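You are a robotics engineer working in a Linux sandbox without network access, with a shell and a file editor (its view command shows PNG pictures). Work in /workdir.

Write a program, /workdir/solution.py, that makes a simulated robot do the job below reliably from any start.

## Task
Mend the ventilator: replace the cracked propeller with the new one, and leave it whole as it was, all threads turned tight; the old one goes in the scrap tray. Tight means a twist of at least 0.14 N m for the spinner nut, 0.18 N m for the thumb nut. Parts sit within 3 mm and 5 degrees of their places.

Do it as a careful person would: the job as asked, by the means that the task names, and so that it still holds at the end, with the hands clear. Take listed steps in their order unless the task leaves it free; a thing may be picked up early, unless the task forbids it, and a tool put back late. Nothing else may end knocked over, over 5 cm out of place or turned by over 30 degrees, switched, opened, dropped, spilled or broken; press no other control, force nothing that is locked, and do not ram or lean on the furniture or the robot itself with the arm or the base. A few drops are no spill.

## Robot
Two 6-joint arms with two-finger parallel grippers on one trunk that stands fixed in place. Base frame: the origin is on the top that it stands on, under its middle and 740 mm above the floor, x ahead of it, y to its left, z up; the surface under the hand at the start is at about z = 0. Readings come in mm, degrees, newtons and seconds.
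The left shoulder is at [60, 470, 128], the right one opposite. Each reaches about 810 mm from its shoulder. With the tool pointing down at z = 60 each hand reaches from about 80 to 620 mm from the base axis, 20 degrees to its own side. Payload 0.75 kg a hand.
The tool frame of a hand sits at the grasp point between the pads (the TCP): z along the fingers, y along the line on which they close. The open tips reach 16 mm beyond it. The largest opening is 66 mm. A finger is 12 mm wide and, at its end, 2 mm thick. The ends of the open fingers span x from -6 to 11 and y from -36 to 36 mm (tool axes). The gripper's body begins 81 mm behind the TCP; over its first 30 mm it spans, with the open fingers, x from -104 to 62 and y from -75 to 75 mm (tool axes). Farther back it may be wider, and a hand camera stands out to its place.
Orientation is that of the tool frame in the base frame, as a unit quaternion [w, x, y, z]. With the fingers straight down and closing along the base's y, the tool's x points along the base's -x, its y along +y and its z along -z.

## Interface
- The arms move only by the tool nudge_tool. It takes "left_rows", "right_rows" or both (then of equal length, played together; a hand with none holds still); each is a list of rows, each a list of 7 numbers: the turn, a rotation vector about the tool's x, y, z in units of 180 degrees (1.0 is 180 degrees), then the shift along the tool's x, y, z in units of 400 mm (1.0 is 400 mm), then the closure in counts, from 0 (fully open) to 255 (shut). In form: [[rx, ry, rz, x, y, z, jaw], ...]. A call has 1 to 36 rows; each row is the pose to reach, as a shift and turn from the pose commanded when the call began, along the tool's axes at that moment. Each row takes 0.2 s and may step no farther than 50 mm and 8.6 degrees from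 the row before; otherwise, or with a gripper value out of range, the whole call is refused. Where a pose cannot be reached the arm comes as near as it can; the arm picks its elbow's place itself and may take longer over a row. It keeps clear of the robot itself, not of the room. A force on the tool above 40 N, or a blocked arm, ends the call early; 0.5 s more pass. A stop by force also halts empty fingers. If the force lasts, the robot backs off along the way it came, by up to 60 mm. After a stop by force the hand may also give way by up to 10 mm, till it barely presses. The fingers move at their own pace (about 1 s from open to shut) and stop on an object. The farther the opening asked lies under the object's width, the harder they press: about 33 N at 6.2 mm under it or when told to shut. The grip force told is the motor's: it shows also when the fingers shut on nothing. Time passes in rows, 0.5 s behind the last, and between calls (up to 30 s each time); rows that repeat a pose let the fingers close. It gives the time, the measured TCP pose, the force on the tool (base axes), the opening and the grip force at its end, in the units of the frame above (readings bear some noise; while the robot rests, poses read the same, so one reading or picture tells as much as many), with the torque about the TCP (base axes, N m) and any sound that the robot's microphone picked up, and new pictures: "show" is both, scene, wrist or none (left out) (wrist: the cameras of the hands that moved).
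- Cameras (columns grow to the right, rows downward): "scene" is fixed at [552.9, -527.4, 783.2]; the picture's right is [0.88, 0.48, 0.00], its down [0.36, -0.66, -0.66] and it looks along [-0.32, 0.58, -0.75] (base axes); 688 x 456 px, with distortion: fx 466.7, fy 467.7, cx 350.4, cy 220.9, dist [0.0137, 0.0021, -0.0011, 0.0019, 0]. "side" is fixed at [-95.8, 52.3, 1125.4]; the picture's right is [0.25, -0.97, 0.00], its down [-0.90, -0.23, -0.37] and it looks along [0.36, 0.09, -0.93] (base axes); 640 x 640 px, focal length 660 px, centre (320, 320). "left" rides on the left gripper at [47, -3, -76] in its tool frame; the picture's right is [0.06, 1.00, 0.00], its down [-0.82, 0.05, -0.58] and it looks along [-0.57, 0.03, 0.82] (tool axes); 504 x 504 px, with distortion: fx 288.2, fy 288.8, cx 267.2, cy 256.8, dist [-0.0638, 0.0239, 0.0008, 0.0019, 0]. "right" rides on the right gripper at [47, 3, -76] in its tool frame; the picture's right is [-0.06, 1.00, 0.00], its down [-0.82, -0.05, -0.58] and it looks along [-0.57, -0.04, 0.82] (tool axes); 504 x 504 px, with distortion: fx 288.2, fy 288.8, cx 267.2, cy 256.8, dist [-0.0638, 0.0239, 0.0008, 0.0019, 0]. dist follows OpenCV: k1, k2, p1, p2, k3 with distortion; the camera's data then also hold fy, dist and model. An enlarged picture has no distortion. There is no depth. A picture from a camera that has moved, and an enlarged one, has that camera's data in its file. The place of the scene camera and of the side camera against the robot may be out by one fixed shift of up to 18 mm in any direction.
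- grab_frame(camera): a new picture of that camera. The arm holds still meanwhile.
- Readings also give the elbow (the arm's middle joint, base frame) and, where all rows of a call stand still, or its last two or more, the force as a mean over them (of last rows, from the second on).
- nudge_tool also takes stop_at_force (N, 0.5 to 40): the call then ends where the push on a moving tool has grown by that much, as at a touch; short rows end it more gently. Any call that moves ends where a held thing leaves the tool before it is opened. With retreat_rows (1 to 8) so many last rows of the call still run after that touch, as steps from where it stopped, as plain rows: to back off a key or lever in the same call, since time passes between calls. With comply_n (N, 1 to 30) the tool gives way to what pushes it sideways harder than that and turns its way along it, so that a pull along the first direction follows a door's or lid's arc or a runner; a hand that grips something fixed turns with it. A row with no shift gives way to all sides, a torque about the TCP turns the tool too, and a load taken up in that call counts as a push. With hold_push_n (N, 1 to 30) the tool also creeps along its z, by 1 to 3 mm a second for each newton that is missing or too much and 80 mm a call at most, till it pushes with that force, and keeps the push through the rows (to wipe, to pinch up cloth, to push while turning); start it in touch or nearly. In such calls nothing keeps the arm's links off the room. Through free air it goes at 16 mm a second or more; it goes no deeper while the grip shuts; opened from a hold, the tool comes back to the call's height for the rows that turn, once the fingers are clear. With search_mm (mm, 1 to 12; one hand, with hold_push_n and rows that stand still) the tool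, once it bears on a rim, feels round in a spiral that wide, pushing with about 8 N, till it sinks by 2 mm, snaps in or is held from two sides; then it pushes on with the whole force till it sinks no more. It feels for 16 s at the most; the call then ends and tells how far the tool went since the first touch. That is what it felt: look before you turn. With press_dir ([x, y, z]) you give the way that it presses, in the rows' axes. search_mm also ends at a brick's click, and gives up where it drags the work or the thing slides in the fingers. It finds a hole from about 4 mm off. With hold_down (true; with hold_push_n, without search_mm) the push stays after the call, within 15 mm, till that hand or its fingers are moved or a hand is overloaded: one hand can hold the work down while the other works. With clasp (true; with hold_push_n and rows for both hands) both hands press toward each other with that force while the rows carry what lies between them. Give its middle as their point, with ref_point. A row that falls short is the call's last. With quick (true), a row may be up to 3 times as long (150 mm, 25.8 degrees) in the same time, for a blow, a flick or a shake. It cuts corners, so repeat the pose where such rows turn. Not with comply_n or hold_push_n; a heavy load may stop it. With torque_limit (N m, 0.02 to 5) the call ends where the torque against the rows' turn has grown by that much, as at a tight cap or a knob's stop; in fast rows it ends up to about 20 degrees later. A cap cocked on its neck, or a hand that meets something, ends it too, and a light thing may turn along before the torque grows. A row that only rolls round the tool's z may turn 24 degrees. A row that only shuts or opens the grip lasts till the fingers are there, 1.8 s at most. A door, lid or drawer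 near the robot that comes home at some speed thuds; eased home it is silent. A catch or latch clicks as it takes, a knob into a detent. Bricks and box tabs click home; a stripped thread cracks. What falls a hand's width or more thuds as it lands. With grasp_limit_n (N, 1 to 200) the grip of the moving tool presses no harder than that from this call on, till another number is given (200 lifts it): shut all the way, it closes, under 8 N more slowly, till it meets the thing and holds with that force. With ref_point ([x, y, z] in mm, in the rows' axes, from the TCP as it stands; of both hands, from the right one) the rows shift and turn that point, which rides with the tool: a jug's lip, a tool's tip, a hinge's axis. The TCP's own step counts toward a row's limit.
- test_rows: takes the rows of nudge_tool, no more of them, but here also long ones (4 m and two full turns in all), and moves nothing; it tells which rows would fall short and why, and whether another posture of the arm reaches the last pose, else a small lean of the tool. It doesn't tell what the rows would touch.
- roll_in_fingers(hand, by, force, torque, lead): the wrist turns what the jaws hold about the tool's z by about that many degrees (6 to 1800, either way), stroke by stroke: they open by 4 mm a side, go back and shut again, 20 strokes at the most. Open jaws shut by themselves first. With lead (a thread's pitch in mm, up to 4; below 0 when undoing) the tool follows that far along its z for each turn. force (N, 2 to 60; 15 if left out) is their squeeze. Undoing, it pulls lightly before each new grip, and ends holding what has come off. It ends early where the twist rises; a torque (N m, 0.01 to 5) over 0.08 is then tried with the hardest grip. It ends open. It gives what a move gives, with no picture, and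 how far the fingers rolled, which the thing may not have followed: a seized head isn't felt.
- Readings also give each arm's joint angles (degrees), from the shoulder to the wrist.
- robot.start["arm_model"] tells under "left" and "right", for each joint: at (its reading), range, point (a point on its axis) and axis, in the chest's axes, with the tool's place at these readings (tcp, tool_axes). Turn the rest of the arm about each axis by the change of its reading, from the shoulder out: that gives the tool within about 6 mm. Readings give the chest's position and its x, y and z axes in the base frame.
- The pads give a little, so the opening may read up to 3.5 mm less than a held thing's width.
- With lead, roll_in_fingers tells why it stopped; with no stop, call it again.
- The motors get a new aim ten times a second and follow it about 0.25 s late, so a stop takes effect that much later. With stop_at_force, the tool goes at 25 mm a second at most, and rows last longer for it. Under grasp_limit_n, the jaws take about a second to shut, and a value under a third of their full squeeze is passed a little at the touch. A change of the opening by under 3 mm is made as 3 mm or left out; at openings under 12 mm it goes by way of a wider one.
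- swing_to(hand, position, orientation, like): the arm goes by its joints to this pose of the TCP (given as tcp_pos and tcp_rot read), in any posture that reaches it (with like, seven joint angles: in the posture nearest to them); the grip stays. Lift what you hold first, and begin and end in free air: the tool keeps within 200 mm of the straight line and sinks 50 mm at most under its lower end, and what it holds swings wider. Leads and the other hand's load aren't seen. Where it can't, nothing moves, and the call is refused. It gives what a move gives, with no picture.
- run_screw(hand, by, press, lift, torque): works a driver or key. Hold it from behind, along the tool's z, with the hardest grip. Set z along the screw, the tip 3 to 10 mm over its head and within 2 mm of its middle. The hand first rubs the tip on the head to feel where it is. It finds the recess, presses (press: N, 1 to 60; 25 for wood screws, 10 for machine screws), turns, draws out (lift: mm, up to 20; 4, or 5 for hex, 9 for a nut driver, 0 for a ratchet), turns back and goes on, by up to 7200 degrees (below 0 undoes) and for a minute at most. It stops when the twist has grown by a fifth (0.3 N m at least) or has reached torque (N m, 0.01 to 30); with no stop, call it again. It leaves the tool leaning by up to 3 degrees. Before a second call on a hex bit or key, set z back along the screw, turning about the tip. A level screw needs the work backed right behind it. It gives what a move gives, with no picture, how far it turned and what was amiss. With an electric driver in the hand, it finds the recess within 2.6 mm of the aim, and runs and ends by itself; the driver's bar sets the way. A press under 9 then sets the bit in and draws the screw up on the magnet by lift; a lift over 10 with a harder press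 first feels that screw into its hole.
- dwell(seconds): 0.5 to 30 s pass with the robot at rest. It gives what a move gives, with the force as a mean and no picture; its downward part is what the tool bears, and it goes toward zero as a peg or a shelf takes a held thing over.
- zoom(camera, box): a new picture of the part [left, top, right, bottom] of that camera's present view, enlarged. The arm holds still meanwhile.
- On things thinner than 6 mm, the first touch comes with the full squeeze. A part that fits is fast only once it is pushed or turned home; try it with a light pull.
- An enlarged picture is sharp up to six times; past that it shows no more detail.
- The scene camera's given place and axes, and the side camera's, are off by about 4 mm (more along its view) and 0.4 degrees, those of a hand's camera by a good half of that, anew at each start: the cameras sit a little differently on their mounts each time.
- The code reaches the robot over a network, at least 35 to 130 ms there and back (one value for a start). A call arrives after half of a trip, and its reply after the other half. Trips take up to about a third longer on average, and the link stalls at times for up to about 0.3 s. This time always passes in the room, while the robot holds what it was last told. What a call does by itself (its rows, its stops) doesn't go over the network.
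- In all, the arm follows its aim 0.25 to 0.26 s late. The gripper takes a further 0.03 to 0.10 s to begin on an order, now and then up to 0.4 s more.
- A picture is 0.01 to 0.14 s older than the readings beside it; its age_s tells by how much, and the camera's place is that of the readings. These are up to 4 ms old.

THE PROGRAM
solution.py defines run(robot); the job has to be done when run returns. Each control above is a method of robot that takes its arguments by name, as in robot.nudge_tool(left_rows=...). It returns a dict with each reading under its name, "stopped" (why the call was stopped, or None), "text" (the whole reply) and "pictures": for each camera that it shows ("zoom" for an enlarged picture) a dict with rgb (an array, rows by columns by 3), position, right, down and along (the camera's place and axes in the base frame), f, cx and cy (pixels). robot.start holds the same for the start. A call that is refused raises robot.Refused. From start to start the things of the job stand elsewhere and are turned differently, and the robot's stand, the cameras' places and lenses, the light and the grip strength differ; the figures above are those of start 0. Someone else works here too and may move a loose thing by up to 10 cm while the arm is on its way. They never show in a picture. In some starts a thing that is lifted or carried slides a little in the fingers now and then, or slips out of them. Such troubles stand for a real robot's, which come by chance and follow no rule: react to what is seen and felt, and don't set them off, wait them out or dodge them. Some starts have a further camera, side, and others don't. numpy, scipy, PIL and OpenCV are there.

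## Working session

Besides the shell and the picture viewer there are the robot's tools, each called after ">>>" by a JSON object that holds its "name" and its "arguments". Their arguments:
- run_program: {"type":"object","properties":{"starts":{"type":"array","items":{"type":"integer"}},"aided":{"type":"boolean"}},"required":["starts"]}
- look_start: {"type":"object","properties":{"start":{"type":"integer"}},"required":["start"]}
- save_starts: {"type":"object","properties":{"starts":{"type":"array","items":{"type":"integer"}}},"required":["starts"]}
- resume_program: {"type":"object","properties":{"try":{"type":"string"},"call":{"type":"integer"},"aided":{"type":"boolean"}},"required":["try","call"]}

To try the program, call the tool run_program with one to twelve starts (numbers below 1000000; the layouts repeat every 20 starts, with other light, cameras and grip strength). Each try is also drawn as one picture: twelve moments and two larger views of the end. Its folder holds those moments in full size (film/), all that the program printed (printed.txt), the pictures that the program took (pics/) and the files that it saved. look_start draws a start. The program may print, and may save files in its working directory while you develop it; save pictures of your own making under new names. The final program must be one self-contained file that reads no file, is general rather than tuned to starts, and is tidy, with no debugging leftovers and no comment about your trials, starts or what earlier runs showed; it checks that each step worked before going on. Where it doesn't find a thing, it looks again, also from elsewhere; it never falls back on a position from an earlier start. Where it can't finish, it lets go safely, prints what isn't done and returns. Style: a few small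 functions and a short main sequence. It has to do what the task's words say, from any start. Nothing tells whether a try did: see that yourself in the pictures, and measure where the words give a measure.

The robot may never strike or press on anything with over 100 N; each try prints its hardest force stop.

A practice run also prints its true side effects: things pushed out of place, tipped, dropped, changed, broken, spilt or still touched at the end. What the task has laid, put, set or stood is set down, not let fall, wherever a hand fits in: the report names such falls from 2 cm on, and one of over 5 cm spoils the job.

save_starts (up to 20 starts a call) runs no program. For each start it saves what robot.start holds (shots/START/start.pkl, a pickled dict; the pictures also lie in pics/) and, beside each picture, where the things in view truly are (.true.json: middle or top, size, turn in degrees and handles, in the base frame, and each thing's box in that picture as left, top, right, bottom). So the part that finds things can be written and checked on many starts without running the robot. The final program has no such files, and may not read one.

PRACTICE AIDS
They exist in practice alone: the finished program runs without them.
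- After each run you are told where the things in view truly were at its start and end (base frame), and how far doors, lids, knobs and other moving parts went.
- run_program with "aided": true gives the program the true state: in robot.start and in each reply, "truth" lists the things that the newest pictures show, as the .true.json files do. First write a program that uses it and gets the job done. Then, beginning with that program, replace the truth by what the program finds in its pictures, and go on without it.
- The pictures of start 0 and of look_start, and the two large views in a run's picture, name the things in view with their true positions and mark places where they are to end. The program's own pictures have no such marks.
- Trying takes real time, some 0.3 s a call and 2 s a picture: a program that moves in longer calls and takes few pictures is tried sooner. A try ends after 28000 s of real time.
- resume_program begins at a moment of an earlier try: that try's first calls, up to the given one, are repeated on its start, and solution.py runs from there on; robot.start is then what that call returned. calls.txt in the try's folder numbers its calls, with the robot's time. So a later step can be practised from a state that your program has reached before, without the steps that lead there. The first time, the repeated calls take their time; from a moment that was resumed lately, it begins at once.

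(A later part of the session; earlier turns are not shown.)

```bash
cd /workdir; cat dev/lib.py
```

```text
"""Mends the ventilator: swaps the cracked propeller for the new one and closes it up again.

Lengths are in mm, angles in degrees. Things are found by fitting their edges to the hand cameras' pictures. Each arm
first calibrates its joints on the louvre panel. The left hand works the nuts and the panel, the right one the propellers.
"""
import cv2
import numpy as np
from scipy import ndimage
from scipy.optimize import least_squares
from scipy.spatial.transform import Rotation

UP = np.array([0.0, 0.0, 1.0])
DOWN = np.diag([-1.0, 1.0, -1.0])


class Trouble(Exception):
    """A step did not work out."""


# ---------------------------------------------------------------- geometry

def turn(rotvec):
    return Rotation.from_rotvec(rotvec, degrees=True).as_matrix()


def turn_of(R):
    return Rotation.from_matrix(R).as_rotvec(degrees=True)


def unit(v):
    return v / np.linalg.norm(v, axis=-1, keepdims=True)


def apart(a, b):
    """Distance between two points as seen from above."""
    return float(np.hypot(a[0] - b[0], a[1] - b[1]))


def bearing(way):
    return np.degrees(np.arctan2(way[1], way[0]))


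def raised(point, z):
    return np.array([point[0], point[1], z], float)


def leaning(yaw, lean):
    """A tool that points down and by `lean` toward the bearing `yaw`, with its camera on the other side."""
    return turn(yaw * UP) @ turn((0, -lean, 0)) @ DOWN


class Pose:
    def __init__(self, p=(0, 0, 0), R=np.eye(3)):
        self.p, self.R = np.array(p, float), R

    def __call__(self, points):
        return np.asarray(points, float) @ self.R.T + self.p

    def __matmul__(self, other):
        return Pose(self(other.p), self.R @ other.R)

    def inverse(self):
        return Pose(-self.p @ self.R, self.R.T)

    def moved(self, shift=(0, 0, 0), rotvec=(0, 0, 0)):
        return Pose(self.p + shift, turn(rotvec) @ self.R)

    def levelled(self, z):
        return Pose(raised(self.p, z), turn(bearing(self.R[:, 0]) * UP))

    def near(self, other, distance, angle):
        return apart(self.p, other.p) < distance and np.linalg.norm(turn_of(self.R @ other.R.T)) < angle

    @property
    def tilt(self):
        return np.degrees(np.arccos(min(abs(self.R[2, 2]), 1)))


# ---------------------------------------------------------------- shapes
# An edge is sampled in rows of nine: the point, the edge's direction and the way to its brighter side.

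def line(a, b, bright, n):
    a, b = np.array(a, float), np.array(b, float)
    t = (np.arange(n)[:, None] + 0.5) / n
    return np.c_[a + t * (b - a), np.tile(unit(b - a), (n, 1)), np.tile(bright, (n, 1))]


def rectangle(x0, x1, y, z, inside, n):
    return np.vstack([line((x0, -y, z), (x0, y, z), (inside, 0, 0), n), line((x1, -y, z), (x1, y, z), (-inside, 0, 0), n),
                      line((x0, -y, z), (x1, -y, z), (0, inside, 0), n), line((x0, y, z), (x1, y, z), (0, -inside, 0), n)])


def circle(radius, z, inside, n):
    a = np.arange(n) * 2 * np.pi / n
    c, s, o = np.cos(a), np.sin(a), np.zeros(n)
    return np.c_[radius * c, radius * s, z + o, -s, c, o, -inside * c, -inside * s, o]


def lathed(profile):
    """All edges that may form the outline of a bright round thing with this profile of radii and heights."""
    sides = np.vstack([line((r0, 0, z0), (r1, 0, z1), UP, int(z1 - z0) // 3) for (r0, z0), (r1, z1) in zip(profile, profile[1:]) if z0 >= 3])
    edges = np.vstack([circle(r, z, 1, 48) for r, z in profile]
                      + [(sides.reshape(-1, 3) @ turn(7.5 * k * UP)).reshape(-1, 9) for k in range(48)])
    edges[:, 6:] = unit(profile[-1][1] / 2 * UP - edges[:, :3])
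    return edges


def propeller_edges():
    rim = np.array([(19.8, 6.4, 3.6), (39.2, 14.6, 3.9), (57.4, 25.1, 3.8), (60.3, 36.8, 5.8), (56.8, 47.2, 7.8),
                    (45.4, 59.0, 11.0), (30.7, 67.5, 14.4), (17.3, 68.8, 16.9), (6.8, 62.5, 18.9), (9.5, 53.2, 18.4),
                    (10.8, 43.6, 18.5), (10.4, 32.0, 18.4), (8.0, 20.1, 18.6)])
    blade = np.vstack([line(a, b, unit(np.cross(UP, b - a)), 3) for a, b in zip(rim, rim[1:])]).reshape(-1, 3)
    blades = [(blade @ turn(72 * k * UP).T).reshape(-1, 9) for k in range(5)]
    return np.vstack(blades + [circle(19, 32, 1, 40), circle(4.45, 32, -1, 16)])


class Shape:
    """Edges of a thing, the mixes of red, green and blue in which it stands out, and boxes that hide some edges.

    The edges in `outline` count only where they form it. The first `rough` edges lead a fit till it is close.
    `tilts` are the angles at which the thing can come to rest.
    """

    def __init__(self, edges, tints=((0.5, 0.3, 0.2),), solids=(), outline=(), rough=None, yaws=(0,), tilts=(0,), least=60):
        self.edges, self.rounded = np.vstack([*outline, edges]), len(outline)
        self.tints, self.solids, self.rough = np.float32(tints), solids, rough or len(self.edges)
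        self.yaws, self.tilts, self.least = yaws, tilts, least

    def resting(self, tilt):
        """The poses of the thing lying at that tilt on a surface."""
        if tilt == 0:
            return [Pose(R=turn(yaw * UP)) for yaw in self.yaws]
        R = turn((0, tilt, 0))
        points = self.edges[:, :3] @ R.T
        rest = Pose(-raised(points.mean(0), points[:, 2].min()), R)
        return [Pose(R=turn(yaw * UP)) @ rest for yaw in range(0, 360 if tilt < 180 else 1, 30)]


FINGERS = Shape(np.vstack([edge for s in (-1, 1) for edge in (
    line((7.7, s * 32.9, 15.55), (-0.3, s * 32.9, 15.55), (0, -s, 0), 10),
    line((-2.37, s * 33.19, 12.55), (-11.72, s * 35.7, -14.45), (-1, 0, 0), 12),
    line((9.3, s * 35.63, 12.55), (14.34, s * 48.73, -14.45), (1, 0, 0), 12))]), least=45)
FINGER_OUTLINE = np.array([(-0.3, 0, 15.6), (7.7, 0, 15.6), (14.3, 15.7, -14.5), (17.5, 24, -31.5), (26.5, 36, -44.5),
                           (24, 70, -44.5), (-25, 70, -62), (-13, 4, -62), (-11.7, 2.7, -14.5)])
PANEL = Shape(np.vstack([rectangle(-127, 102, 102, 5, 1, 40), rectangle(-76, 76, 76, 21, 1, 25), rectangle(-72, 72, 72, 21, -1, 25)]
                        + [line((x + 2 * s, -70, 20.4), (x + 2 * s, 70, 20.4), (-s, 0, 0), 8)
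                           for x in range(-54, 55, 18) for s in (-1, 1)]),
              solids=[((-73, -73, 5), (73, 73, 17)), ((-29, -8, 21), (29, 8, 42)), ((-121, -14, 5.5), (-93, 14, 27))],
              rough=160, yaws=range(-30, 31, 5), least=70)
THUMB_NUT = Shape(np.vstack([circle(3.3, z, -1, 32) for z in (0, 20)]), [(0.9, 0, -1)], [((-9, -9, -0.3), (9, 9, 20.3))],
                  lathed([(7.2, 0), (13.35, 7), (13.35, 19.1), (12.7, 20)]), tilts=(0, 46, 90, 180), least=22)
SPINNER = Shape(circle(4.25, 0, -1, 32), [(1.5, -1.2, 0), (-0.6, 0, 1.8)], [((-9, -9, -0.3), (9, 9, 25))],
                lathed([(15.9, 0), (16, 3), (15.9, 17), (14.3, 21), (8.5, 24), (4.8, 25)]), tilts=(0, 90, 180), least=20)
BLADES = dict(edges=propeller_edges(), solids=[((-16, -16, 0), (16, 16, 31.5))], yaws=range(0, 72, 9), least=45)
NEW_PROPELLER = Shape(tints=[(-0.8, 0, 1)], **BLADES)
OLD_PROPELLER = Shape(tints=[(1, 0, -1.4), (-0.7, 2.2, -0.5)], **BLADES)
TRAY = Shape(rectangle(-90, 90, 90, 30, 1, 30), [(1, -1, 0)], yaws=range(-45, 45, 6), least=35)


def hidden(points, eye, solids):
    out, d = np.zeros(len(points), bool), eye - points + 1e-9
    for low, high in solids:
        t0, t1 = (np.array(low) - points) / d, (np.array(high) - points) / d
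        enter, leave = np.minimum(t0, t1).max(1), np.maximum(t0, t1).min(1)
        out |= (leave > np.maximum(enter, 0.005)) & (enter < 1)
    return out


# ---------------------------------------------------------------- pictures
# How freely a fit may shift and turn a shape.
FREE = (30, 30, 30, 30, 30, 30)
UPRIGHT = (30, 30, 30, 0.001, 0.001, 0.001)
STANDING = (30, 30, 0.001, 0.001, 0.001, 0.001)
LYING = (30, 30, 0.001, 0.001, 0.001, 100)
THREADED = (0.1, 0.1, 30, 0.001, 0.001, 0.001)


def sample(image, uv):
    return ndimage.map_coordinates(image, [uv[..., 1], uv[..., 0]], order=1, mode='nearest')


def best_of(fits):
    return max(filter(None, fits), key=lambda pose: pose.hits * pose.share, default=None)


class View:
    def __init__(self, picture):
        self.rgb = np.asarray(picture['rgb'])
        axes = np.array([picture['right'], picture['down'], picture['along']], float).T
        self.pose = Pose(picture['position'], Rotation.from_matrix(axes).as_matrix())
        self.f = np.array([picture['f'], picture.get('fy', picture['f'])], float)
        self.centre = np.array([picture['cx'], picture['cy']], float)
        self.dist = np.array(picture.get('dist', np.zeros(5)), float)
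        self.size = np.array(self.rgb.shape[1::-1])
        self.clear = np.ones(self.rgb.shape[:2], np.uint8)

    def blank(self, outline):
        corners = [np.int32(outline.round())]
        cv2.polylines(cv2.fillPoly(self.clear, corners, 0), corners, True, 0, 6)

    def image(self, shape, blur):
        return cv2.GaussianBlur((self.rgb.astype(np.float32) @ shape.tints.T).min(2), (0, 0), blur)

    def project(self, points):
        q = (points - self.pose.p) @ self.pose.R
        depth = np.maximum(q[..., 2], 1.0)
        x, y = np.clip(q[..., 0] / depth, -2, 2), np.clip(q[..., 1] / depth, -2, 2)
        k1, k2, p1, p2, k3 = self.dist
        r2 = x * x + y * y
        g = 1 + r2 * (k1 + r2 * (k2 + r2 * k3))
        return np.stack([x * g + 2 * p1 * x * y + p2 * (r2 + 2 * x * x),
                         y * g + 2 * p2 * x * y + p1 * (r2 + 2 * y * y)], -1) * self.f + self.centre

    def trace(self, shape, pose):
        """The shape's edges in the picture: pixels, their directions along and across, and which of them can show."""
        points, ways, bright = np.split(shape.edges, 3, 1)
        uv = self.project(pose(points))
        along = unit(self.project(pose(points + 0.5 * ways)) - uv + 1e-9)
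        across = along[:, ::-1] * [-1, 1]
        across *= np.sign(((self.project(pose(points + 0.5 * bright)) - uv) * across).sum(1, keepdims=True))
        shows = ~hidden(points, pose.inverse()(self.pose.p), shape.solids)
        if shape.rounded:
            inside = (uv * across).sum(1) - (across @ uv.T).min(1)
            shows[:shape.rounded] = inside[:shape.rounded] < 0.15
        return uv, along, across, shows

    def match(self, shape, pose, reach, image):
        """Looks across each edge for the nearest strong step in brightness."""
        uv, along, across, shows = self.trace(shape, pose)
        shows &= ((uv > 4) & (uv < self.size - 5)).all(1) & (sample(self.clear, uv) > 0)
        shows[shape.rough:] &= reach < 5
        s = np.arange(-reach - 1, reach + 1.1, 0.5)
        spots = uv[:, None] + across[:, None] * s[:, None]
        profile = np.mean([sample(image, spots + k * along[:, None]) for k in range(-2, 3)], 0)
        rise = profile[:, 2:] - profile[:, :-2]
        a, b, c, s = rise[:, :-2], rise[:, 1:-1], rise[:, 2:], s[2:-2]
        score = (b >= a) * (b > c) * (b > 3) * np.minimum(b, 25) * np.exp(-(s / reach) ** 2)
        best = np.arange(len(uv)), score.argmax(1)
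        offset = s[best[1]] + 0.25 * (a - c)[best] / np.minimum((a - 2 * b + c)[best], -1e-6)
        return shows, shows & (score[best] > 0), uv + across * offset[:, None], across

    def fit(self, shape, start, slack=FREE, reaches=(10, 6, 4, 3, 2, 2)):
        """The pose near `start` at which the shape's edges lie on the picture's, or None."""
        image, pose, x = self.image(shape, 0.7), start, np.zeros(6)
        for reach in reaches:
            shows, found, uv, across = self.match(shape, pose, reach, image)

            def misfit(x):
                off = self.project(start.moved(x[:3], x[3:])(shape.edges[found, :3])) - uv[found]
                return (off * across[found]).sum(1)

            def cost(x):
                r = misfit(x) * 5 / reach
                return np.r_[np.sign(r) * np.sqrt(np.log1p(r * r)) * reach / 5, x / slack]
            x = least_squares(cost, x, method='lm', max_nfev=100).x
            pose = start.moved(x[:3], x[3:])
        pose.hits = int((np.abs(misfit(x)) < (1.5 if shape.rounded else 0.8)).sum())
        pose.share = pose.hits / max(shows.sum(), 1)
        pose.match = np.exp(-misfit(x) ** 2).sum() / max(shows.sum(), 1)
        return pose if pose.hits >= shape.least and pose.share > 0.5 else None

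    def search(self, shape, around, span, tilt):
        """The likeliest poses of the shape, resting at that tilt up to `span` from `around`."""
        blur = 1.5 if shape.rounded else 3
        soft = self.image(shape, blur)
        slope = np.dstack([cv2.Sobel(soft, cv2.CV_32F, 1, 0), cv2.Sobel(soft, cv2.CV_32F, 0, 1)]) / 8
        slope *= (self.clear / (np.linalg.norm(slope, axis=2) + 3))[..., None]
        slope[[0, -1]] = slope[:, [0, -1]] = 0
        steps = np.arange(-span, span + 1, 1.6 * blur * np.linalg.norm(around.p - self.pose.p) / self.f[0])
        shifts = np.stack(np.meshgrid(steps, steps, [0]), -1).reshape(-1, 3)
        found = []
        for rest in shape.resting(tilt):
            pose = around @ rest
            _, _, across, shows = self.trace(shape, pose)
            score, some = np.zeros(len(shifts)), np.flatnonzero(shows)[::1 + shows.sum() // (45 if tilt else 90)]
            for k in some:
                u, v = np.clip(self.project(pose(shape.edges[k, :3]) + shifts).round().astype(int), 0, self.size - 1).T
                score += np.maximum(slope[v, u] @ across[k], 0) ** 2 / len(some)
            for _ in range(2):
                best = score.argmax()
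                found.append((score[best], pose.moved(shifts[best])))
                score[np.linalg.norm(shifts - shifts[best], axis=1) < 15] = 0
        return [pose for _, pose in sorted(found, key=lambda item: -item[0])[:4]]

    def stands_out(self, shape, pose):
        """Whether a rounded shape differs from its background nearly all round."""
        uv, _, across, shows = (rows[:shape.rounded] for rows in self.trace(shape, pose))
        image = self.image(shape, 0.7)
        steps = (sample(image, uv + 3 * across) - sample(image, uv - 3 * across))[shows & (sample(self.clear, uv) > 0)]
        return (steps > 10).sum() > 0.75 * len(steps)

    def find(self, shape, around, span):
        """The pose of the shape up to `span` from `around`, or None. A rounded one is sought on the table, any way up."""
        if shape.rounded:
            fits = [self.fit(shape, pose, LYING if tilt % 180 else STANDING, (5, 3, 2, 2))
                    for tilt in shape.tilts for pose in self.search(shape, around.levelled(0), span, tilt)]
            return max((pose for pose in fits if pose and self.stands_out(shape, pose)), default=None,
                       key=lambda pose: pose.match + pose.hits / 300 + 0.05 * (pose.R[2, 2] > 0.99))
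        fits = [self.fit(shape, pose, FREE, (14, 10, 6, 4, 3, 2, 2)) for pose in self.search(shape, around, span, 0)]
        return best_of(pose for pose in fits if pose and pose.tilt < 12 and abs(pose.p[2] - around.p[2]) < 30)


# ---------------------------------------------------------------- arms

JOINTS = [0, 1, 3, 4, 5, 6]
STICTION = np.array([0.15, 1.0, 0.48, 0.2, 0.28, 0.2])
REACH = 580
STRETCH = 595
WRIST = 200
FINGERTIP = np.array([0, 0, 16])
CLEAR = 160


class Hand:
    """One arm. Its true joint angles are the readings `q` plus `error`; they trail the commanded `aim` by `sag` and friction.

    Each arm has a frame of its own, within a few centimetres of the base frame; `fan` is the ventilator's pose in it.
    """

    def __init__(self, robot, name):
        self.robot, self.name, self.jaw, self.fan = robot, name, 0, None
        self.load, self.load_width, self.held, self.adrift = None, 0, None, False
        model, chest = robot.start['arm_model'][name], np.array(robot.start['chest position'])
        self.zero, self.range = np.array(model['at'])[JOINTS], np.array(model['range'])[JOINTS]
        self.pivots = np.array(model['point'])[JOINTS] + chest
        self.axes = unit(np.array(model['axis'])[JOINTS])
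        self.home = Pose(model['tcp'] + chest, Rotation.from_matrix(np.array(model['tool_axes']).T).as_matrix())
        self.shoulder = raised(self.pivots[0], self.pivots[1, 2])
        self.sense = float(np.sign(self.axes[5] @ self.home.R[:, 2]))
        self.read(robot.start)
        self.aim, self.sag, self.stiction = self.q.copy(), np.zeros(6), STICTION.copy()
        self.error, self.rise, self.lean = np.zeros(6), 0, 0
        self.mount = self.pose.inverse() @ View(robot.start['pictures'][name]).pose

    def forward(self, q, tip=(0, 0, 0)):
        """The tool's pose, and how a degree of each joint shifts the point `tip` and turns the tool."""
        link, pivots, axes = Pose(), [], []
        for R, pivot, axis in zip(turn(self.axes * (q - self.zero)[:, None]), self.pivots, self.axes):
            pivots.append(link(pivot))
            axes.append(link.R @ axis)
            link = link @ Pose(pivot - R @ pivot, R)
        tool = link @ self.home
        return tool, np.vstack([np.radians(np.cross(axes, tool(tip) - pivots)).T, np.transpose(axes)])

    def truly(self, q, tip=(0, 0, 0)):
        tool, J = self.forward(q + self.error, tip)
        return Pose(tool.p + self.rise * UP, tool.R), J

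    def solve(self, goal, q):
        """The readings near `q` at which the tool is truly at `goal`. A light pull keeps a straight wrist from flipping."""
        pull = np.diag([1e-4, 1e-4, 1e-4, 0.01, 1e-4, 1e-4])
        for _ in range(40):
            tool, J = self.truly(q)
            miss = np.r_[goal.p - tool.p, turn_of(goal.R @ tool.R.T)]
            step = np.linalg.solve(J.T @ J + pull, J.T @ miss - pull[3] * (q + self.error))
            q = q + step / max(1, np.abs(step).max() / 15)
            if np.abs(step).max() < 0.002 and np.abs(miss).max() < 3 and (self.range[:, 0] < q).all() and (q < self.range[:, 1]).all():
                return q
        raise Trouble(f'the {self.name} arm cannot reach {goal.p.round()}')

    def reaches(self, pose, reach=REACH):
        return np.linalg.norm(pose((0, 0, -WRIST)) - self.shoulder) < reach

    def drawn_in(self, pose, reach):
        """The pose, brought toward the shoulder till it is within that reach."""
        while not self.reaches(pose, reach):
            pose = pose.moved(unit(raised(self.shoulder - pose.p, 0)))
        return pose

    def facing(self, point, lean=0, swing=0):
        """The tool turned away from the shoulder (and on by `swing`), its fingers leaning outward."""
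        return leaning(bearing(point - self.shoulder) + swing, lean)

    def lookout(self, point, height, back=30, swing=0):
        """A pose within reach from which the camera has `point` in clear view."""
        R = self.facing(point, 0, swing)
        pose = Pose(raised(point, height) + back * R[:, 0], R)
        while not self.reaches(pose) and pose.p[2] > CLEAR + 25:
            pose = pose.moved(-5 * UP)
        return self.drawn_in(pose, REACH)

    @property
    def pose(self):
        return self.truly(self.q)[0]

    @property
    def wrist(self):
        return self.q[5] * self.sense

    @property
    def foot(self):
        return self.pose(self.held.p)

    def read(self, reply):
        name = self.name
        self.width, self.twist = reply[name + '_width'], reply[name + '_moment'][2]
        q = np.array(reply[name + '_joint angles'])[JOINTS]
        tool, J = self.forward(q)
        self.q = q + np.linalg.solve(J[:3].T @ J[:3] + 3 * np.eye(6), J[:3].T @ (reply[name + '_tcp_pos'] - tool.p))
        return reply

    def send(self, rows, aim, may_stop=False, **options):
        reply = self.read(self.robot.nudge_tool(**{self.name + '_rows': rows}, **options))
        stopped = reply['stopped']
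        if 'out of reach' in reply['text']:
            self.adrift = True
            stopped = stopped or np.abs(aim - self.q).max() > 7 and 'at the end of its reach'
        self.aim = self.q.copy() if stopped else aim
        if self.load and self.width < self.load_width - 6:
            part, self.load = self.load, None
            part.pose = (self.pose @ self.held).levelled(0)
            raise Trouble(f'the {part.name} slipped out of the fingers')
        if stopped and not may_stop:
            raise Trouble(f'the {self.name} arm was {stopped}')
        return stopped

    def anchor(self):
        """Commands the present aim outright, since rows that fell short leave it open what the arm was last told."""
        goal = self.forward(self.aim)[0]
        self.read(self.robot.swing_to(hand=self.name, position=goal.p.tolist(), like=np.insert(self.aim, 2, 0).tolist(),
                                      orientation=np.roll(Rotation.from_matrix(goal.R).as_quat(), 1).tolist()))
        self.adrift = False

    def play(self, aims, may_stop=False):
        for first in range(0, len(aims), 36):
            origin, part = self.forward(self.aim)[0].inverse(), aims[first:first + 36]
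            steps = [origin @ self.forward(q)[0] for q in part]
            rows = [[*(turn_of(s.R) / 180).tolist(), *(s.p / 400).tolist(), self.jaw] for s in steps]
            if self.send(rows, part[-1], may_stop):
                break

    def move(self, goal, step=25, press=False, gain=0.4):
        """Goes straight to `goal`, leading each joint by its friction. With `press` the lead stays on."""
        here, goal = self.pose, self.drawn_in(goal, STRETCH)
        shift, rotvec = goal.p - here.p, turn_of(goal.R @ here.R.T)
        n = int(np.ceil(max(np.linalg.norm(shift) / step, np.linalg.norm(rotvec) / 5, 1)))
        q, aims = self.q, []
        for k in np.arange(1, n + 1) / n:
            before, q = q, self.solve(here.moved(k * shift, k * rotvec), q)
            way = np.clip((q - before) / 0.06, -1, 1)
            aims.append(q + self.sag + self.stiction * way)
        self.play([(self.aim + aims[0]) / 2] + aims + [aims[-1], aims[-1]] + ([] if press else [q + self.sag]), press)
        if self.adrift and goal.p[2] > CLEAR - 30:
            self.anchor()
        elif not press and not self.adrift:
            short = np.clip(q - self.q, -1, 1) * (0.7 if np.linalg.norm(shift) > 30 else gain)
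            self.sag = self.sag + 0.7 * short
            self.stiction = np.clip(self.stiction + 0.3 * short * way, 0.5 * STICTION, 1.6 * STICTION)

    def travel(self, goal, height=CLEAR):
        """Up to `height`, across, and on to `goal`, with the wrist wound the right way round."""
        here, wrist = self.pose, self.sense * self.solve(self.drawn_in(goal, STRETCH), np.r_[self.q[:5], 0])[5]
        far = not here.near(goal, 15, 20)
        if far and here.p[2] < height - 10:
            self.move(Pose(raised(here.p, height), here.R))
        if abs(wrist - self.wrist) > 100:
            self.wind_to(wrist)
        if far and goal.p[2] < height - 10:
            self.move(Pose(raised(goal.p, height), goal.R))
        self.move(goal)

    def trim(self, point, tip=(0, 0, 0), within=0.6):
        """Brings the tool's point `tip` over `point` with the two joints that stick least."""
        for _ in range(6):
            tool, J = self.truly(self.q, tip)
            if self.adrift or apart(point, tool(tip)) < within:
                break
            lever, step = J[:2, [0, 4]], np.zeros(6)
            step[[0, 4]] = np.clip(np.linalg.solve(lever, (point - tool(tip))[:2]), -1.5, 1.5)
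            step[[0, 4]] *= np.abs(step[[0, 4]]) * np.linalg.norm(lever, axis=0) > 0.5 * within
            q = self.q + step
            rest = np.where(step, q + self.sag, self.aim)
            self.play([rest + self.stiction * np.sign(step)] * 2 + [rest])
            self.sag = self.sag + 0.4 * np.clip(q - self.q, -0.5, 0.5) * (step != 0)

    def settle(self, goal, tip=(0, 0, 0), within=0.6):
        for _ in range(3):
            self.move(goal, 8, gain=0.7)
            if abs(self.pose.p[2] - goal.p[2]) < 1.5 and apart(self.pose.p, goal.p) < 2.5:
                break
        self.trim(goal(tip), tip, within)

    def dip(self, depth):
        """Presses the tool down by the shoulder alone, which keeps it from drifting sideways."""
        step = np.zeros(6)
        step[1] = -depth / self.truly(self.q)[1][2, 1]
        start = self.q + self.sag + self.stiction * np.sign(step)
        self.play([start + k * step for k in (0, 0.25, 0.5, 0.75, 1, 1, 1)], may_stop=True)

    def roll(self, degrees, step=23.5, **options):
        """Turns the tool about its fingers, clockwise as seen from the wrist."""
        n = int(np.ceil(abs(degrees) / step)) or 1
        angles = (degrees * np.arange(1, n + 1) / n + 180) % 360 - 180
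        rows = [[0, 0, float(a) / 180, 0, 0, 0, self.jaw] for a in angles]
        return self.send(rows, self.aim + [0, 0, 0, 0, 0, degrees * self.sense], bool(options), **options)

    def wind_to(self, angle, **options):
        return self.roll(angle - self.aim[5] * self.sense, **options)

    def relax(self):
        self.play([self.q + self.sag])

    def open(self, width=66):
        self.load, self.jaw = None, int(round(255 * (1 - width / 66)))
        self.play([self.aim])

    def close(self, part):
        self.jaw = 255
        self.play([self.aim])
        if not -8 < self.width - part.width < 4:
            raise Trouble(f'the fingers closed to {self.width} mm, not on the {part.name}')
        self.load, self.load_width, self.held = part, self.width, self.pose.inverse() @ part.pose

    def holding(self, point, R):
        """The tool's pose, turned much like `R`, that has the held part upright with its foot at `point`."""
        R = turn(np.degrees(np.cross(R @ self.held.R[:, 2], UP))) @ R
        return Pose(point - R @ self.held.p, R)

    def look(self, ignore=()):
        """A picture with the fingers blanked out, and with them each heap of points in `ignore`."""
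        view = View(self.robot.grab_frame(camera=self.name)['pictures'][self.name])
        view.pose = self.pose @ self.mount
        for side in (-1, 1):
            view.blank(view.project(self.pose((FINGER_OUTLINE + (0, self.width / 2, 0)) * (1, side, 1))))
        for points in ignore:
            view.blank(cv2.convexHull(np.float32(view.project(points))))
        return view

    def seek(self, name, shape, around, height=200, span=160, ignore=()):
        """Looks for a thing from above `around` and then from the places round about."""
        for offset in ((0, 0), (-110, 0), (0, 110), (0, -110), (50, 0), (-110, 110), (-110, -110)):
            spot = around.moved((*offset, 0))
            if apart(spot.p, self.shoulder) > 200:
                self.travel(self.lookout(spot.p, height))
                seen = self.look(ignore).find(shape, spot, span)
                if seen:
                    return seen
        raise Trouble(f'the {name} is nowhere to be seen')

    def place_camera(self, spot):
        """Measures where the camera sits from the open fingertips in its picture, over some spot where they stand out."""
        for offset in ((0, 0, 0), (0, -40, 0), (-40, 40, 0), (40, 40, 0)):
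            self.travel(self.lookout(spot + offset, 290), 270)
            view = self.look()
            view.pose, view.clear = self.mount, np.ones_like(view.clear)
            tips = best_of(view.fit(FINGERS, Pose(), UPRIGHT, (reach, 0.7 * reach, 8, 4, 2, 2)) for reach in (4, 10, 20, 30))
            if tips:
                self.mount = tips.inverse() @ self.mount
                return
        raise Trouble(f'the {self.name} camera does not show its fingers')

    def calibrate(self, seat, guess):
        """Looks at the panel on its `seat` from several sides, to learn the arm's errors and the ventilator's pose."""
        self.fan = self.seek('ventilator', PANEL, guess @ Pose(seat), 290, 230).levelled(0)
        mount, sightings = self.mount, []
        for height, back, swing in ((280, 150, 0), (210, 90, -45), (185, 30, 0), (210, 90, 45), (185, 130, 15),
                                    (250, 60, -20), (250, 60, 30), (220, 110, -10)):
            self.travel(self.lookout(self.fan.p, height, back, swing))
            view = self.look()
            seen = view.find(PANEL, self.fan @ Pose(seat), 40)
            if seen and seen.hits > 270:
                sightings.append((self.q, view.pose.inverse() @ seen))
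                self.explain(sightings, seat, mount)
            if len(sightings) == 5:
                break
        if len(sightings) < 3:
            raise Trouble(f'the {self.name} camera does not show the ventilator clearly')

    def explain(self, sightings, seat, mount):
        """Takes on the joint errors, height, camera tilt and ventilator pose that agree best with the sightings."""
        fan, spread = self.fan, (0.3, 0.4, 3, 2, 4, 2, 0.3, 0.3, 100, 100, 20)

        def misfit(x):
            self.error, self.rise = np.r_[0, x[:5]], x[5]
            self.mount = Pose(FINGERTIP, turn((x[6], x[7], 0))) @ Pose(-FINGERTIP) @ mount
            self.fan = fan.moved((x[8], x[9], 0), x[10] * UP)
            offs = [(self.fan @ Pose(seat)).inverse() @ self.truly(q)[0] @ self.mount @ seen for q, seen in sightings]
            return np.r_[np.ravel([(off.p / 0.3, turn_of(off.R) / 0.1) for off in offs]), x / spread]
        near = least_squares(misfit, np.zeros(11), method='lm').x
        misfit(least_squares(misfit, near, loss='soft_l1', max_nfev=30).x)
```

```bash
cd /workdir; cat dev/job.py dev/main.py
```

```text
# ---------------------------------------------------------------- handling the parts

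CARRY = 128
STROKE = 165
THREAD_TURNS = 6
ROLL_FRICTION = 0.05
GRIPPER = np.array([(x, y, z) for x0, x1, half, z in ((-2, 9, 36, 16), (-12, 15, 49, -14), (-22, 27, 70, -45), (-104, 62, 75, -81))
                    for x in np.linspace(x0, x1, 7) for y in np.linspace(-half, half, 7)])
# Boxes that the gripper keeps out of: the housing, the grille, its handle, and the leaflet's side of the table.
OBSTACLES = np.array([[(-131, -106, -9), (106, 106, 94)], [(-80, -80, 0), (80, 80, 110)], [(-33, -12, 0), (33, 12, 131)],
                      [(70, 106, -9), (900, 900, 60)], [(100, 106, 0), (900, 900, 300)]])


class Part:
    """A part that `hand` takes `width` wide at its point `grip`, with the tool's point `pad`.

    `seat` is where its foot belongs on the ventilator, `entry` the height of the stud or shaft that it goes over, and
    `parking` where it may wait meanwhile. `fitted` tells whether it is on the ventilator. It is not sought on `lookalikes`.
    """
    pad, lookalikes = np.zeros(3), ()

    def __init__(self, name, hand, shape, width, grip, seat, entry, parking=()):
        self.name, self.hand, self.shape, self.width, self.grip = name, hand, shape, width, grip
        self.seat, self.entry = hand.fan @ Pose(seat), entry
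        self.parking = [hand.fan((x, y, 0)) for x, y in parking]
        self.pose, self.fitted = self.seat, True

    def attitude(self, pose):
        """How the tool is turned to handle the part at `pose`."""
        return self.hand.fan.R @ DOWN

    def grasp(self, back=0, R=None):
        R = self.attitude(self.pose) if R is None else R
        return Pose(self.pose(self.grip) - R @ self.pad - back * R[:, 2], R)

    def take(self, R=None):
        self.hand.open(self.width + 15)
        self.hand.settle(self.grasp(R=R), self.pad)
        self.hand.close(self)

    def seek(self):
        bulks = [pose(part.shape.edges[:, :3]) for part in self.lookalikes for pose in (part.seat, part.pose)]
        ignore = [np.vstack([points, points * (1, 1, 0)]) for points in bulks]
        return self.hand.seek(self.name, self.shape, self.pose, ignore=ignore).levelled(0)

    def approach(self):
        """Brings the open fingers just over the loose part till it is seen to stay put, and gives how they are turned."""
        hand = self.hand
        hand.open()
        self.pose = self.seek()
        for back in (70, 30, 30, 30, 30, 30):
            goal, before = self.grasp(back), self.pose
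            hand.travel(goal)
            self.pose = hand.look().find(self.shape, before, 25) or self.seek()
            shift = max(np.linalg.norm(self.pose(z * UP) - before(z * UP)) for z in (0, 25))
            if back == 30 and shift < 6 and goal.near(hand.pose, 20, 12):
                return goal.R
        raise Trouble(f'the {self.name} does not stay where it is seen')

    def fetch(self):
        if self.hand.load is not self:
            R = self.approach()
            self.parking = self.parking or [self.pose.p]
            self.take(R)
            self.hand.move(self.hand.pose.moved(30 * UP), 10)
        self.check_hold()

    def check_hold(self):
        """Measures how the part sits in the fingers, in which it may have slid down."""
        hand = self.hand
        view, known, slack = hand.look(), hand.pose @ hand.held, UPRIGHT if self.shape.rounded else FREE
        seen = best_of(view.fit(self.shape, known.moved(-slide * UP), slack) for slide in (0, 4, 8, 12))
        if seen:
            hand.held = hand.pose.inverse() @ seen

    def carry(self, foot, R):
        self.hand.travel(self.hand.holding(foot, R), self.hand.holding(CARRY * UP, R).p[2])
        self.check_hold()

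    def lower(self, foot, R):
        """Presses the held part down toward `foot` and gives how far above that it stays."""
        self.hand.move(self.hand.holding(foot - 4 * UP, R), 5, press=True)
        return self.hand.foot[2] - foot[2]

    def let_go(self):
        hand = self.hand
        self.pose = (hand.pose @ hand.held).levelled(hand.foot[2])
        hand.relax()
        hand.open(self.width + 15)
        hand.move(hand.pose.moved(35 * UP), 12)

    def set_down(self, spots):
        for spot in spots:
            R = self.attitude(Pose(spot, self.seat.R))
            self.carry(spot + 35 * UP, R)
            if self.lower(spot, R) < 6:
                self.let_go()
                self.pose = self.pose.levelled(spot[2])
                return
        raise Trouble(f'there is no room to set the {self.name} down')

    def aligned(self):
        """How the tool is turned to put the held part on its seat."""
        return self.attitude(self.seat)

    def slide_on(self, aim):
        """Lowers the part from just over its stud or shaft and tells whether it went on."""
        R = self.aligned()
        self.hand.dip(self.hand.foot[2] - self.entry + 8.5)
        entered = self.lower(raised(aim, self.entry - 6.5), R) < 2.5
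        return entered and any(self.lower(self.seat.p - deeper * UP, R) < 3 + deeper for deeper in (0, 4))

    def insert(self):
        """Sets the held part on its stud or shaft; where it catches, tries again a little to each side."""
        hand = self.hand
        self.carry(raised(self.seat.p, self.entry + 20), self.aligned())
        for radius, angle in [(0, 0), (0, 0)] + [(r, a + 25 * r) for r in (1.2, 2.4) for a in range(0, 360, 60)]:
            aim = self.seat.p + turn(angle * UP) @ (radius, 0, 0)
            hand.settle(hand.holding(raised(aim, self.entry + 4), self.aligned()), hand.held.p, 0.4)
            if self.slide_on(aim):
                self.fitted = True
                return
            hand.move(hand.holding(raised(self.seat.p, self.entry + 10), self.aligned()), 8)
            self.check_hold()
        raise Trouble(f'the {self.name} does not go on')

    def on_seat(self, view):
        return view.find(self.shape, self.seat, 8)

    def sits(self, seen):
        return apart(seen.p, self.seat.p) < 3 and seen.p[2] - self.seat.p[2] < 2.5 and seen.tilt < 3

    def inspect(self):
        """Looks for the part at its seat and gives the pose that it is seen in there, or None."""
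        self.hand.open()
        for back in (35, 60):
            goal = Pose(self.seat(self.grip), self.attitude(self.seat)) @ Pose(-self.pad - (0, 0, back))
            self.hand.travel(goal)
            seen = self.on_seat(self.hand.look())
            if seen:
                return seen
        return None

    def take_off(self):
        self.pose = self.inspect() or self.pose
        self.take()
        self.fitted = False
        self.hand.move(self.hand.pose.moved((self.entry + 14 - self.pose.p[2]) * UP), 6)

    def fasten(self):
        if self.hand.load:
            self.let_go()

    def remove(self):
        if self.fitted:
            self.take_off()
        self.fetch()
        self.set_down(self.parking)

    def install(self):
        if not self.fitted:
            self.fetch()
            self.insert()
        self.fasten()
        seen = self.inspect()
        if not seen:
            raise Trouble(f'the {self.name} is not to be seen in its place')
        if not self.sits(seen):
            self.take_off()
            raise Trouble(f'the {self.name} did not sit right')

    def recover(self):
        """After a mishap: frees the hand from a fitted part, and looks whether the part is on the ventilator."""
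        hand = self.hand
        hand.relax()
        if self.fitted or not hand.load:
            hand.open(min(self.width + 20, 66))
            hand.move(hand.pose.moved(max(min(CLEAR - hand.pose.p[2], 50), 0) * UP), 12)
            seen = self.inspect()
            self.pose, self.fitted = seen or self.pose, bool(seen)


class Panel(Part):
    def attitude(self, pose):
        return pose.R @ DOWN

    def aligned(self):
        return self.seat.R @ self.hand.held.R.T


class Propeller(Part):
    pad = np.array([3.5, 0, 10])

    def attitude(self, pose):
        return self.hand.facing(pose.p, self.hand.lean)


class Nut(Part):
    """A part on a thread of that `pitch`, which it is `turns` short of having run down; it is tight at the twist `due`."""
    pad = np.array([0, 0, 10])

    def __init__(self, *part, pitch, due):
        super().__init__(*part)
        self.pitch, self.due, self.turns = pitch, due, 0
        self.bench, self.way = self.hand.fan((-10, 205, 0)), bearing(self.hand.fan.R[:, 0]) + 12

    def attitude(self, pose):
        """On the table, the way with most room round the fingers; aslant for a fallen nut that lies ready on the bench."""
        hand, top = self.hand, pose.R[:, 2]
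        if pose.p[2] > 50:
            return super().attitude(pose)
        middle, outward = pose(self.grip), hand.facing(pose.p)
        way = bearing(-top) if top[2] > -0.9 else self.way
        if top[2] < 0.9 and apart(middle, self.bench) < 45 and abs(way - self.way) < 22:
            return leaning(way, 30) @ turn(180 * UP)
        yaws = bearing(top) + np.array([0, 180, 10, 190, 90, 270]) if abs(top[2]) < 0.9 else \
            bearing(hand.fan.R[:, 0]) + np.array([0, -90, 90, 180, -45, 45, -135, 135])
        ways = [leaning(yaw, lean) for yaw in yaws for lean in (0, 15, -15) if leaning(yaw, 0)[:, 0] @ outward[:, 0] > -0.975]
        return min(ways, key=lambda R: self.crowding(Pose(middle - R @ self.pad, R)) - 0.5 * R[2, 2] ** 2)

    def crowding(self, tool):
        points = self.hand.fan.inverse()(tool(GRIPPER))[:, None]
        pedestal = np.linalg.norm((tool(GRIPPER) - self.hand.shoulder)[:, :2], axis=1) < 115
        return ((points > OBSTACLES[:, 0]) & (points < OBSTACLES[:, 1])).all(2).sum() + pedestal.sum()

    def fetch(self):
        """Picks the nut up straight; if it has fallen over or must be taken aslant, stands it on the bench first."""
        for _ in range(8):
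            super().fetch()
            if self.hand.held.R[2, 2] < -0.99:
                return
            self.turn_over()
        raise Trouble(f'the {self.name} does not stand up')

    def turn_over(self):
        """Lays the held nut on the bench with its foot along `way`; taken aslant from there, it is turned toward upright."""
        hand = self.hand
        R, top, height = hand.pose.R, hand.pose.R @ hand.held.R[:, 2], CLEAR
        if hand.pose.tilt > 22:
            R, height = leaning(self.way, min(np.degrees(np.arccos(-top @ R[:, 2])), 46)), 60
        else:
            R = turn((self.way - bearing(-top if abs(top[2]) < 0.9 else -R[:, 0])) * UP) @ R
        points = (Pose(R=R) @ hand.held)(self.shape.edges[:, :3])
        goal = Pose(self.bench - raised(points.mean(0), points[:, 2].min()), R)
        hand.travel(goal.moved(25 * UP), height)
        hand.move(goal.moved(-3 * UP), 5, press=True)
        self.let_go()

    def on_seat(self, view):
        return best_of(view.fit(self.shape, self.seat.moved(z * UP), THREADED, (5, 3, 2, 2)) for z in (0, 3, 6))

    def sits(self, seen):
        return super().sits(seen) and self.turns < 1

    def slide_on(self, aim):
        hand, self.turns = self.hand, THREAD_TURNS
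        start = self.seat.p[2] + THREAD_TURNS * self.pitch
        hand.dip(hand.foot[2] - start + 2.5)
        return hand.foot[2] - start < 6 and self.lower(raised(aim, start), self.aligned()) < 1.8 and apart(hand.foot, self.seat.p) < 4

    def regrip(self, wrist):
        """Lets go of the nut, winds the wrist to `wrist` and takes the nut again."""
        hand = self.hand
        hand.relax()
        hand.open(self.width + 10)
        hand.wind_to(wrist)
        self.pose = self.seat.moved(np.clip(self.turns, 0, THREAD_TURNS) * self.pitch * UP)
        goal = self.grasp(R=hand.holding(self.pose.p, hand.pose.R).R)
        if abs(goal.p[2] - hand.pose.p[2]) > 2.5 or hand.pose.tilt > 1.5:
            hand.settle(goal, within=1.2)
        hand.trim(goal.p, within=1.2)
        hand.close(self)

    def reach_for(self):
        if self.hand.load is not self:
            self.pose = self.seat.moved(np.clip(self.turns, 0, THREAD_TURNS) * self.pitch * UP)
            self.hand.travel(self.grasp(35))
            self.take()

    def take_off(self):
        """Unscrews the nut stroke by stroke, till it follows a light pull."""
        hand = self.hand
        self.reach_for()
        for _ in range(14):
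            self.regrip(STROKE)
            hand.wind_to(-STROKE)
            self.turns += STROKE / 180
            if self.turns > THREAD_TURNS:
                before = hand.pose
                hand.move(before.moved(10 * UP), press=True)
                if hand.pose.p[2] - before.p[2] > 4.5:
                    self.fitted = False
                    hand.move(hand.holding(raised(self.seat.p, CARRY), before.R), 8)
                    return
        raise Trouble(f'the {self.name} does not come off')

    def fasten(self):
        """Runs the nut down stroke by stroke, the last turn slowly, and tightens it."""
        hand, idle = self.hand, [ROLL_FRICTION]
        self.reach_for()
        hand.relax()
        hand.move(hand.pose.moved(-UP), press=True)
        for _ in range(12):
            before = hand.wrist
            stopped = hand.wind_to(STROKE, step=23.5 if self.turns > 1.2 else 9.6, torque_limit=0.1)
            self.turns -= (hand.wrist - before) / 360
            if not stopped:
                idle.append(hand.twist)
            elif self.tighten(np.median(idle)):
                self.turns = max(self.turns, 0)
                self.let_go()
                return
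            self.regrip(-STROKE)
        raise Trouble(f'the {self.name} does not tighten')

    def tighten(self, idle):
        """Turns on in small steps till the twist is well over what is due, or the fingers slip at no less than that."""
        hand, twists = self.hand, []
        if hand.wrist > STROKE - 40:
            self.regrip(0)
        for _ in range(12):
            hand.roll(3)
            twists.append(hand.twist - idle)
            if len(twists) > 1 and np.mean(twists[-2:]) > 1.6 * self.due:
                return True
        return np.sort(twists)[-4:].mean() > 1.2 * self.due


# ---------------------------------------------------------------- the job

PANEL_SEAT = (0, 0, 85)
LEFT_REST = np.array([170, 290, 0])
RIGHT_REST = np.array([190, -290, 0])


class Job:
    def __init__(self, robot):
        self.left, self.right = Hand(robot, 'left'), Hand(robot, 'right')

    def rest(self, hand):
        hand.travel(hand.lookout(LEFT_REST if hand is self.left else RIGHT_REST, 250))

    def leave(self, hand):
        """Lets go of what the hand still holds, where that is safe, and takes the hand out of the way."""
        part = hand.load
        if part and part.fitted:
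            part.let_go()
        elif part:
            part.set_down(part.parking)
        self.rest(hand)

    def survey(self):
        """Calibrates both arms on the ventilator and lays out where its parts sit and may be parked."""
        left, right = self.left, self.right
        right.place_camera(RIGHT_REST)
        left.place_camera(np.array([200, 70, 0]))
        left.calibrate(PANEL_SEAT, Pose((250, 60, 0)))
        self.rest(left)
        right.calibrate(PANEL_SEAT, left.fan)
        self.rest(right)
        top = right.fan((0, 0, CLEAR + 5))
        right.lean = next((a for a in range(45) if right.reaches(Pose(top, right.facing(top, a)))), 45)
        aside = 200 - left.fan.p[1]
        self.thumb = Nut('thumb nut', left, THUMB_NUT, 25.7, (0, 0, 11), (-107, 0, 90), 104, [(-95, 180), (-95, 230)], pitch=1, due=0.18)
        self.spinner = Nut('spinner nut', left, SPINNER, 30, (0, 0, 10.5), (0, 0, 70), 84, [(-10, 205), (-10, 255)], pitch=1.25, due=0.14)
        self.panel = Panel('louvre panel', left, PANEL, 13.5, (-7, 0, 38), PANEL_SEAT, 104, [(-265, aside), (-265, aside + 40)])
        self.old = Propeller('cracked propeller', right, OLD_PROPELLER, 37.5, (0, 0, 28.5), (0, 0, 38), 84)
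        self.new = Propeller('new propeller', right, NEW_PROPELLER, 37.5, (0, 0, 28.5), (0, 0, 38), 84)
        self.thumb.lookalikes = self.spinner.lookalikes = [self.panel]
        self.new.pose, self.new.fitted = Pose((170, -170, 0)), False
        self.tray = right.fan.moved((60, -240, 0))

    def scrap(self):
        """Takes the cracked propeller off, noting where the shaft is, and lays it in the tray."""
        hand, old = self.right, self.old
        self.rest(self.left)
        if not hand.load:
            hand.open()
            self.tray = hand.seek('scrap tray', TRAY, self.tray, 230).levelled(0)
        old.parking = [self.tray((0, 0, 4))]
        if old.fitted:
            old.take_off()
            self.new.seat = old.pose
        old.fetch()
        old.set_down(old.parking)
        hand.open()
        self.tray = hand.seek('scrap tray', TRAY, self.tray, 230).levelled(0)
        old.pose = hand.seek(old.name, old.shape, old.pose)
        if np.abs(self.tray.inverse()(old.pose.p)).max() > 20:
            raise Trouble('the cracked propeller is not in the tray')

    def renew(self):
        self.new.install()
        self.rest(self.right)

    def steps(self):
        return [('take the thumb nut off', self.thumb, self.thumb.remove),
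                ('take the louvre panel off', self.panel, self.panel.remove),
                ('take the spinner nut off', self.spinner, self.spinner.remove),
                ('put the cracked propeller in the scrap tray', self.old, self.scrap),
                ('fit the new propeller', self.new, self.renew),
                ('screw the spinner nut on', self.spinner, self.spinner.install),
                ('put the louvre panel back', self.panel, self.panel.install),
                ('screw the thumb nut on', self.thumb, self.thumb.install)]


def attempt(robot, action, recover=None, tries=7):
    """Tries an action till it works, recovering in between, and tells whether it did."""
    for k in range(tries):
        try:
            if k and recover:
                recover()
            action()
            return True
        except (Trouble, robot.Refused) as trouble:
            print('Trouble:', trouble)
    return False


def run(robot):
    job = Job(robot)
    if not attempt(robot, job.survey, tries=2):
        print('Not done: the whole job, for want of a clear sight of the ventilator.')
        return
    steps = job.steps()
    while steps and attempt(robot, steps[0][2], steps[0][1].recover):
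        steps.pop(0)
    for hand in (job.left, job.right):
        attempt(robot, lambda: job.leave(hand), tries=3)
    print('Not done: ' + '; '.join(step[0] for step in steps) if steps else 'The ventilator is mended.')
```

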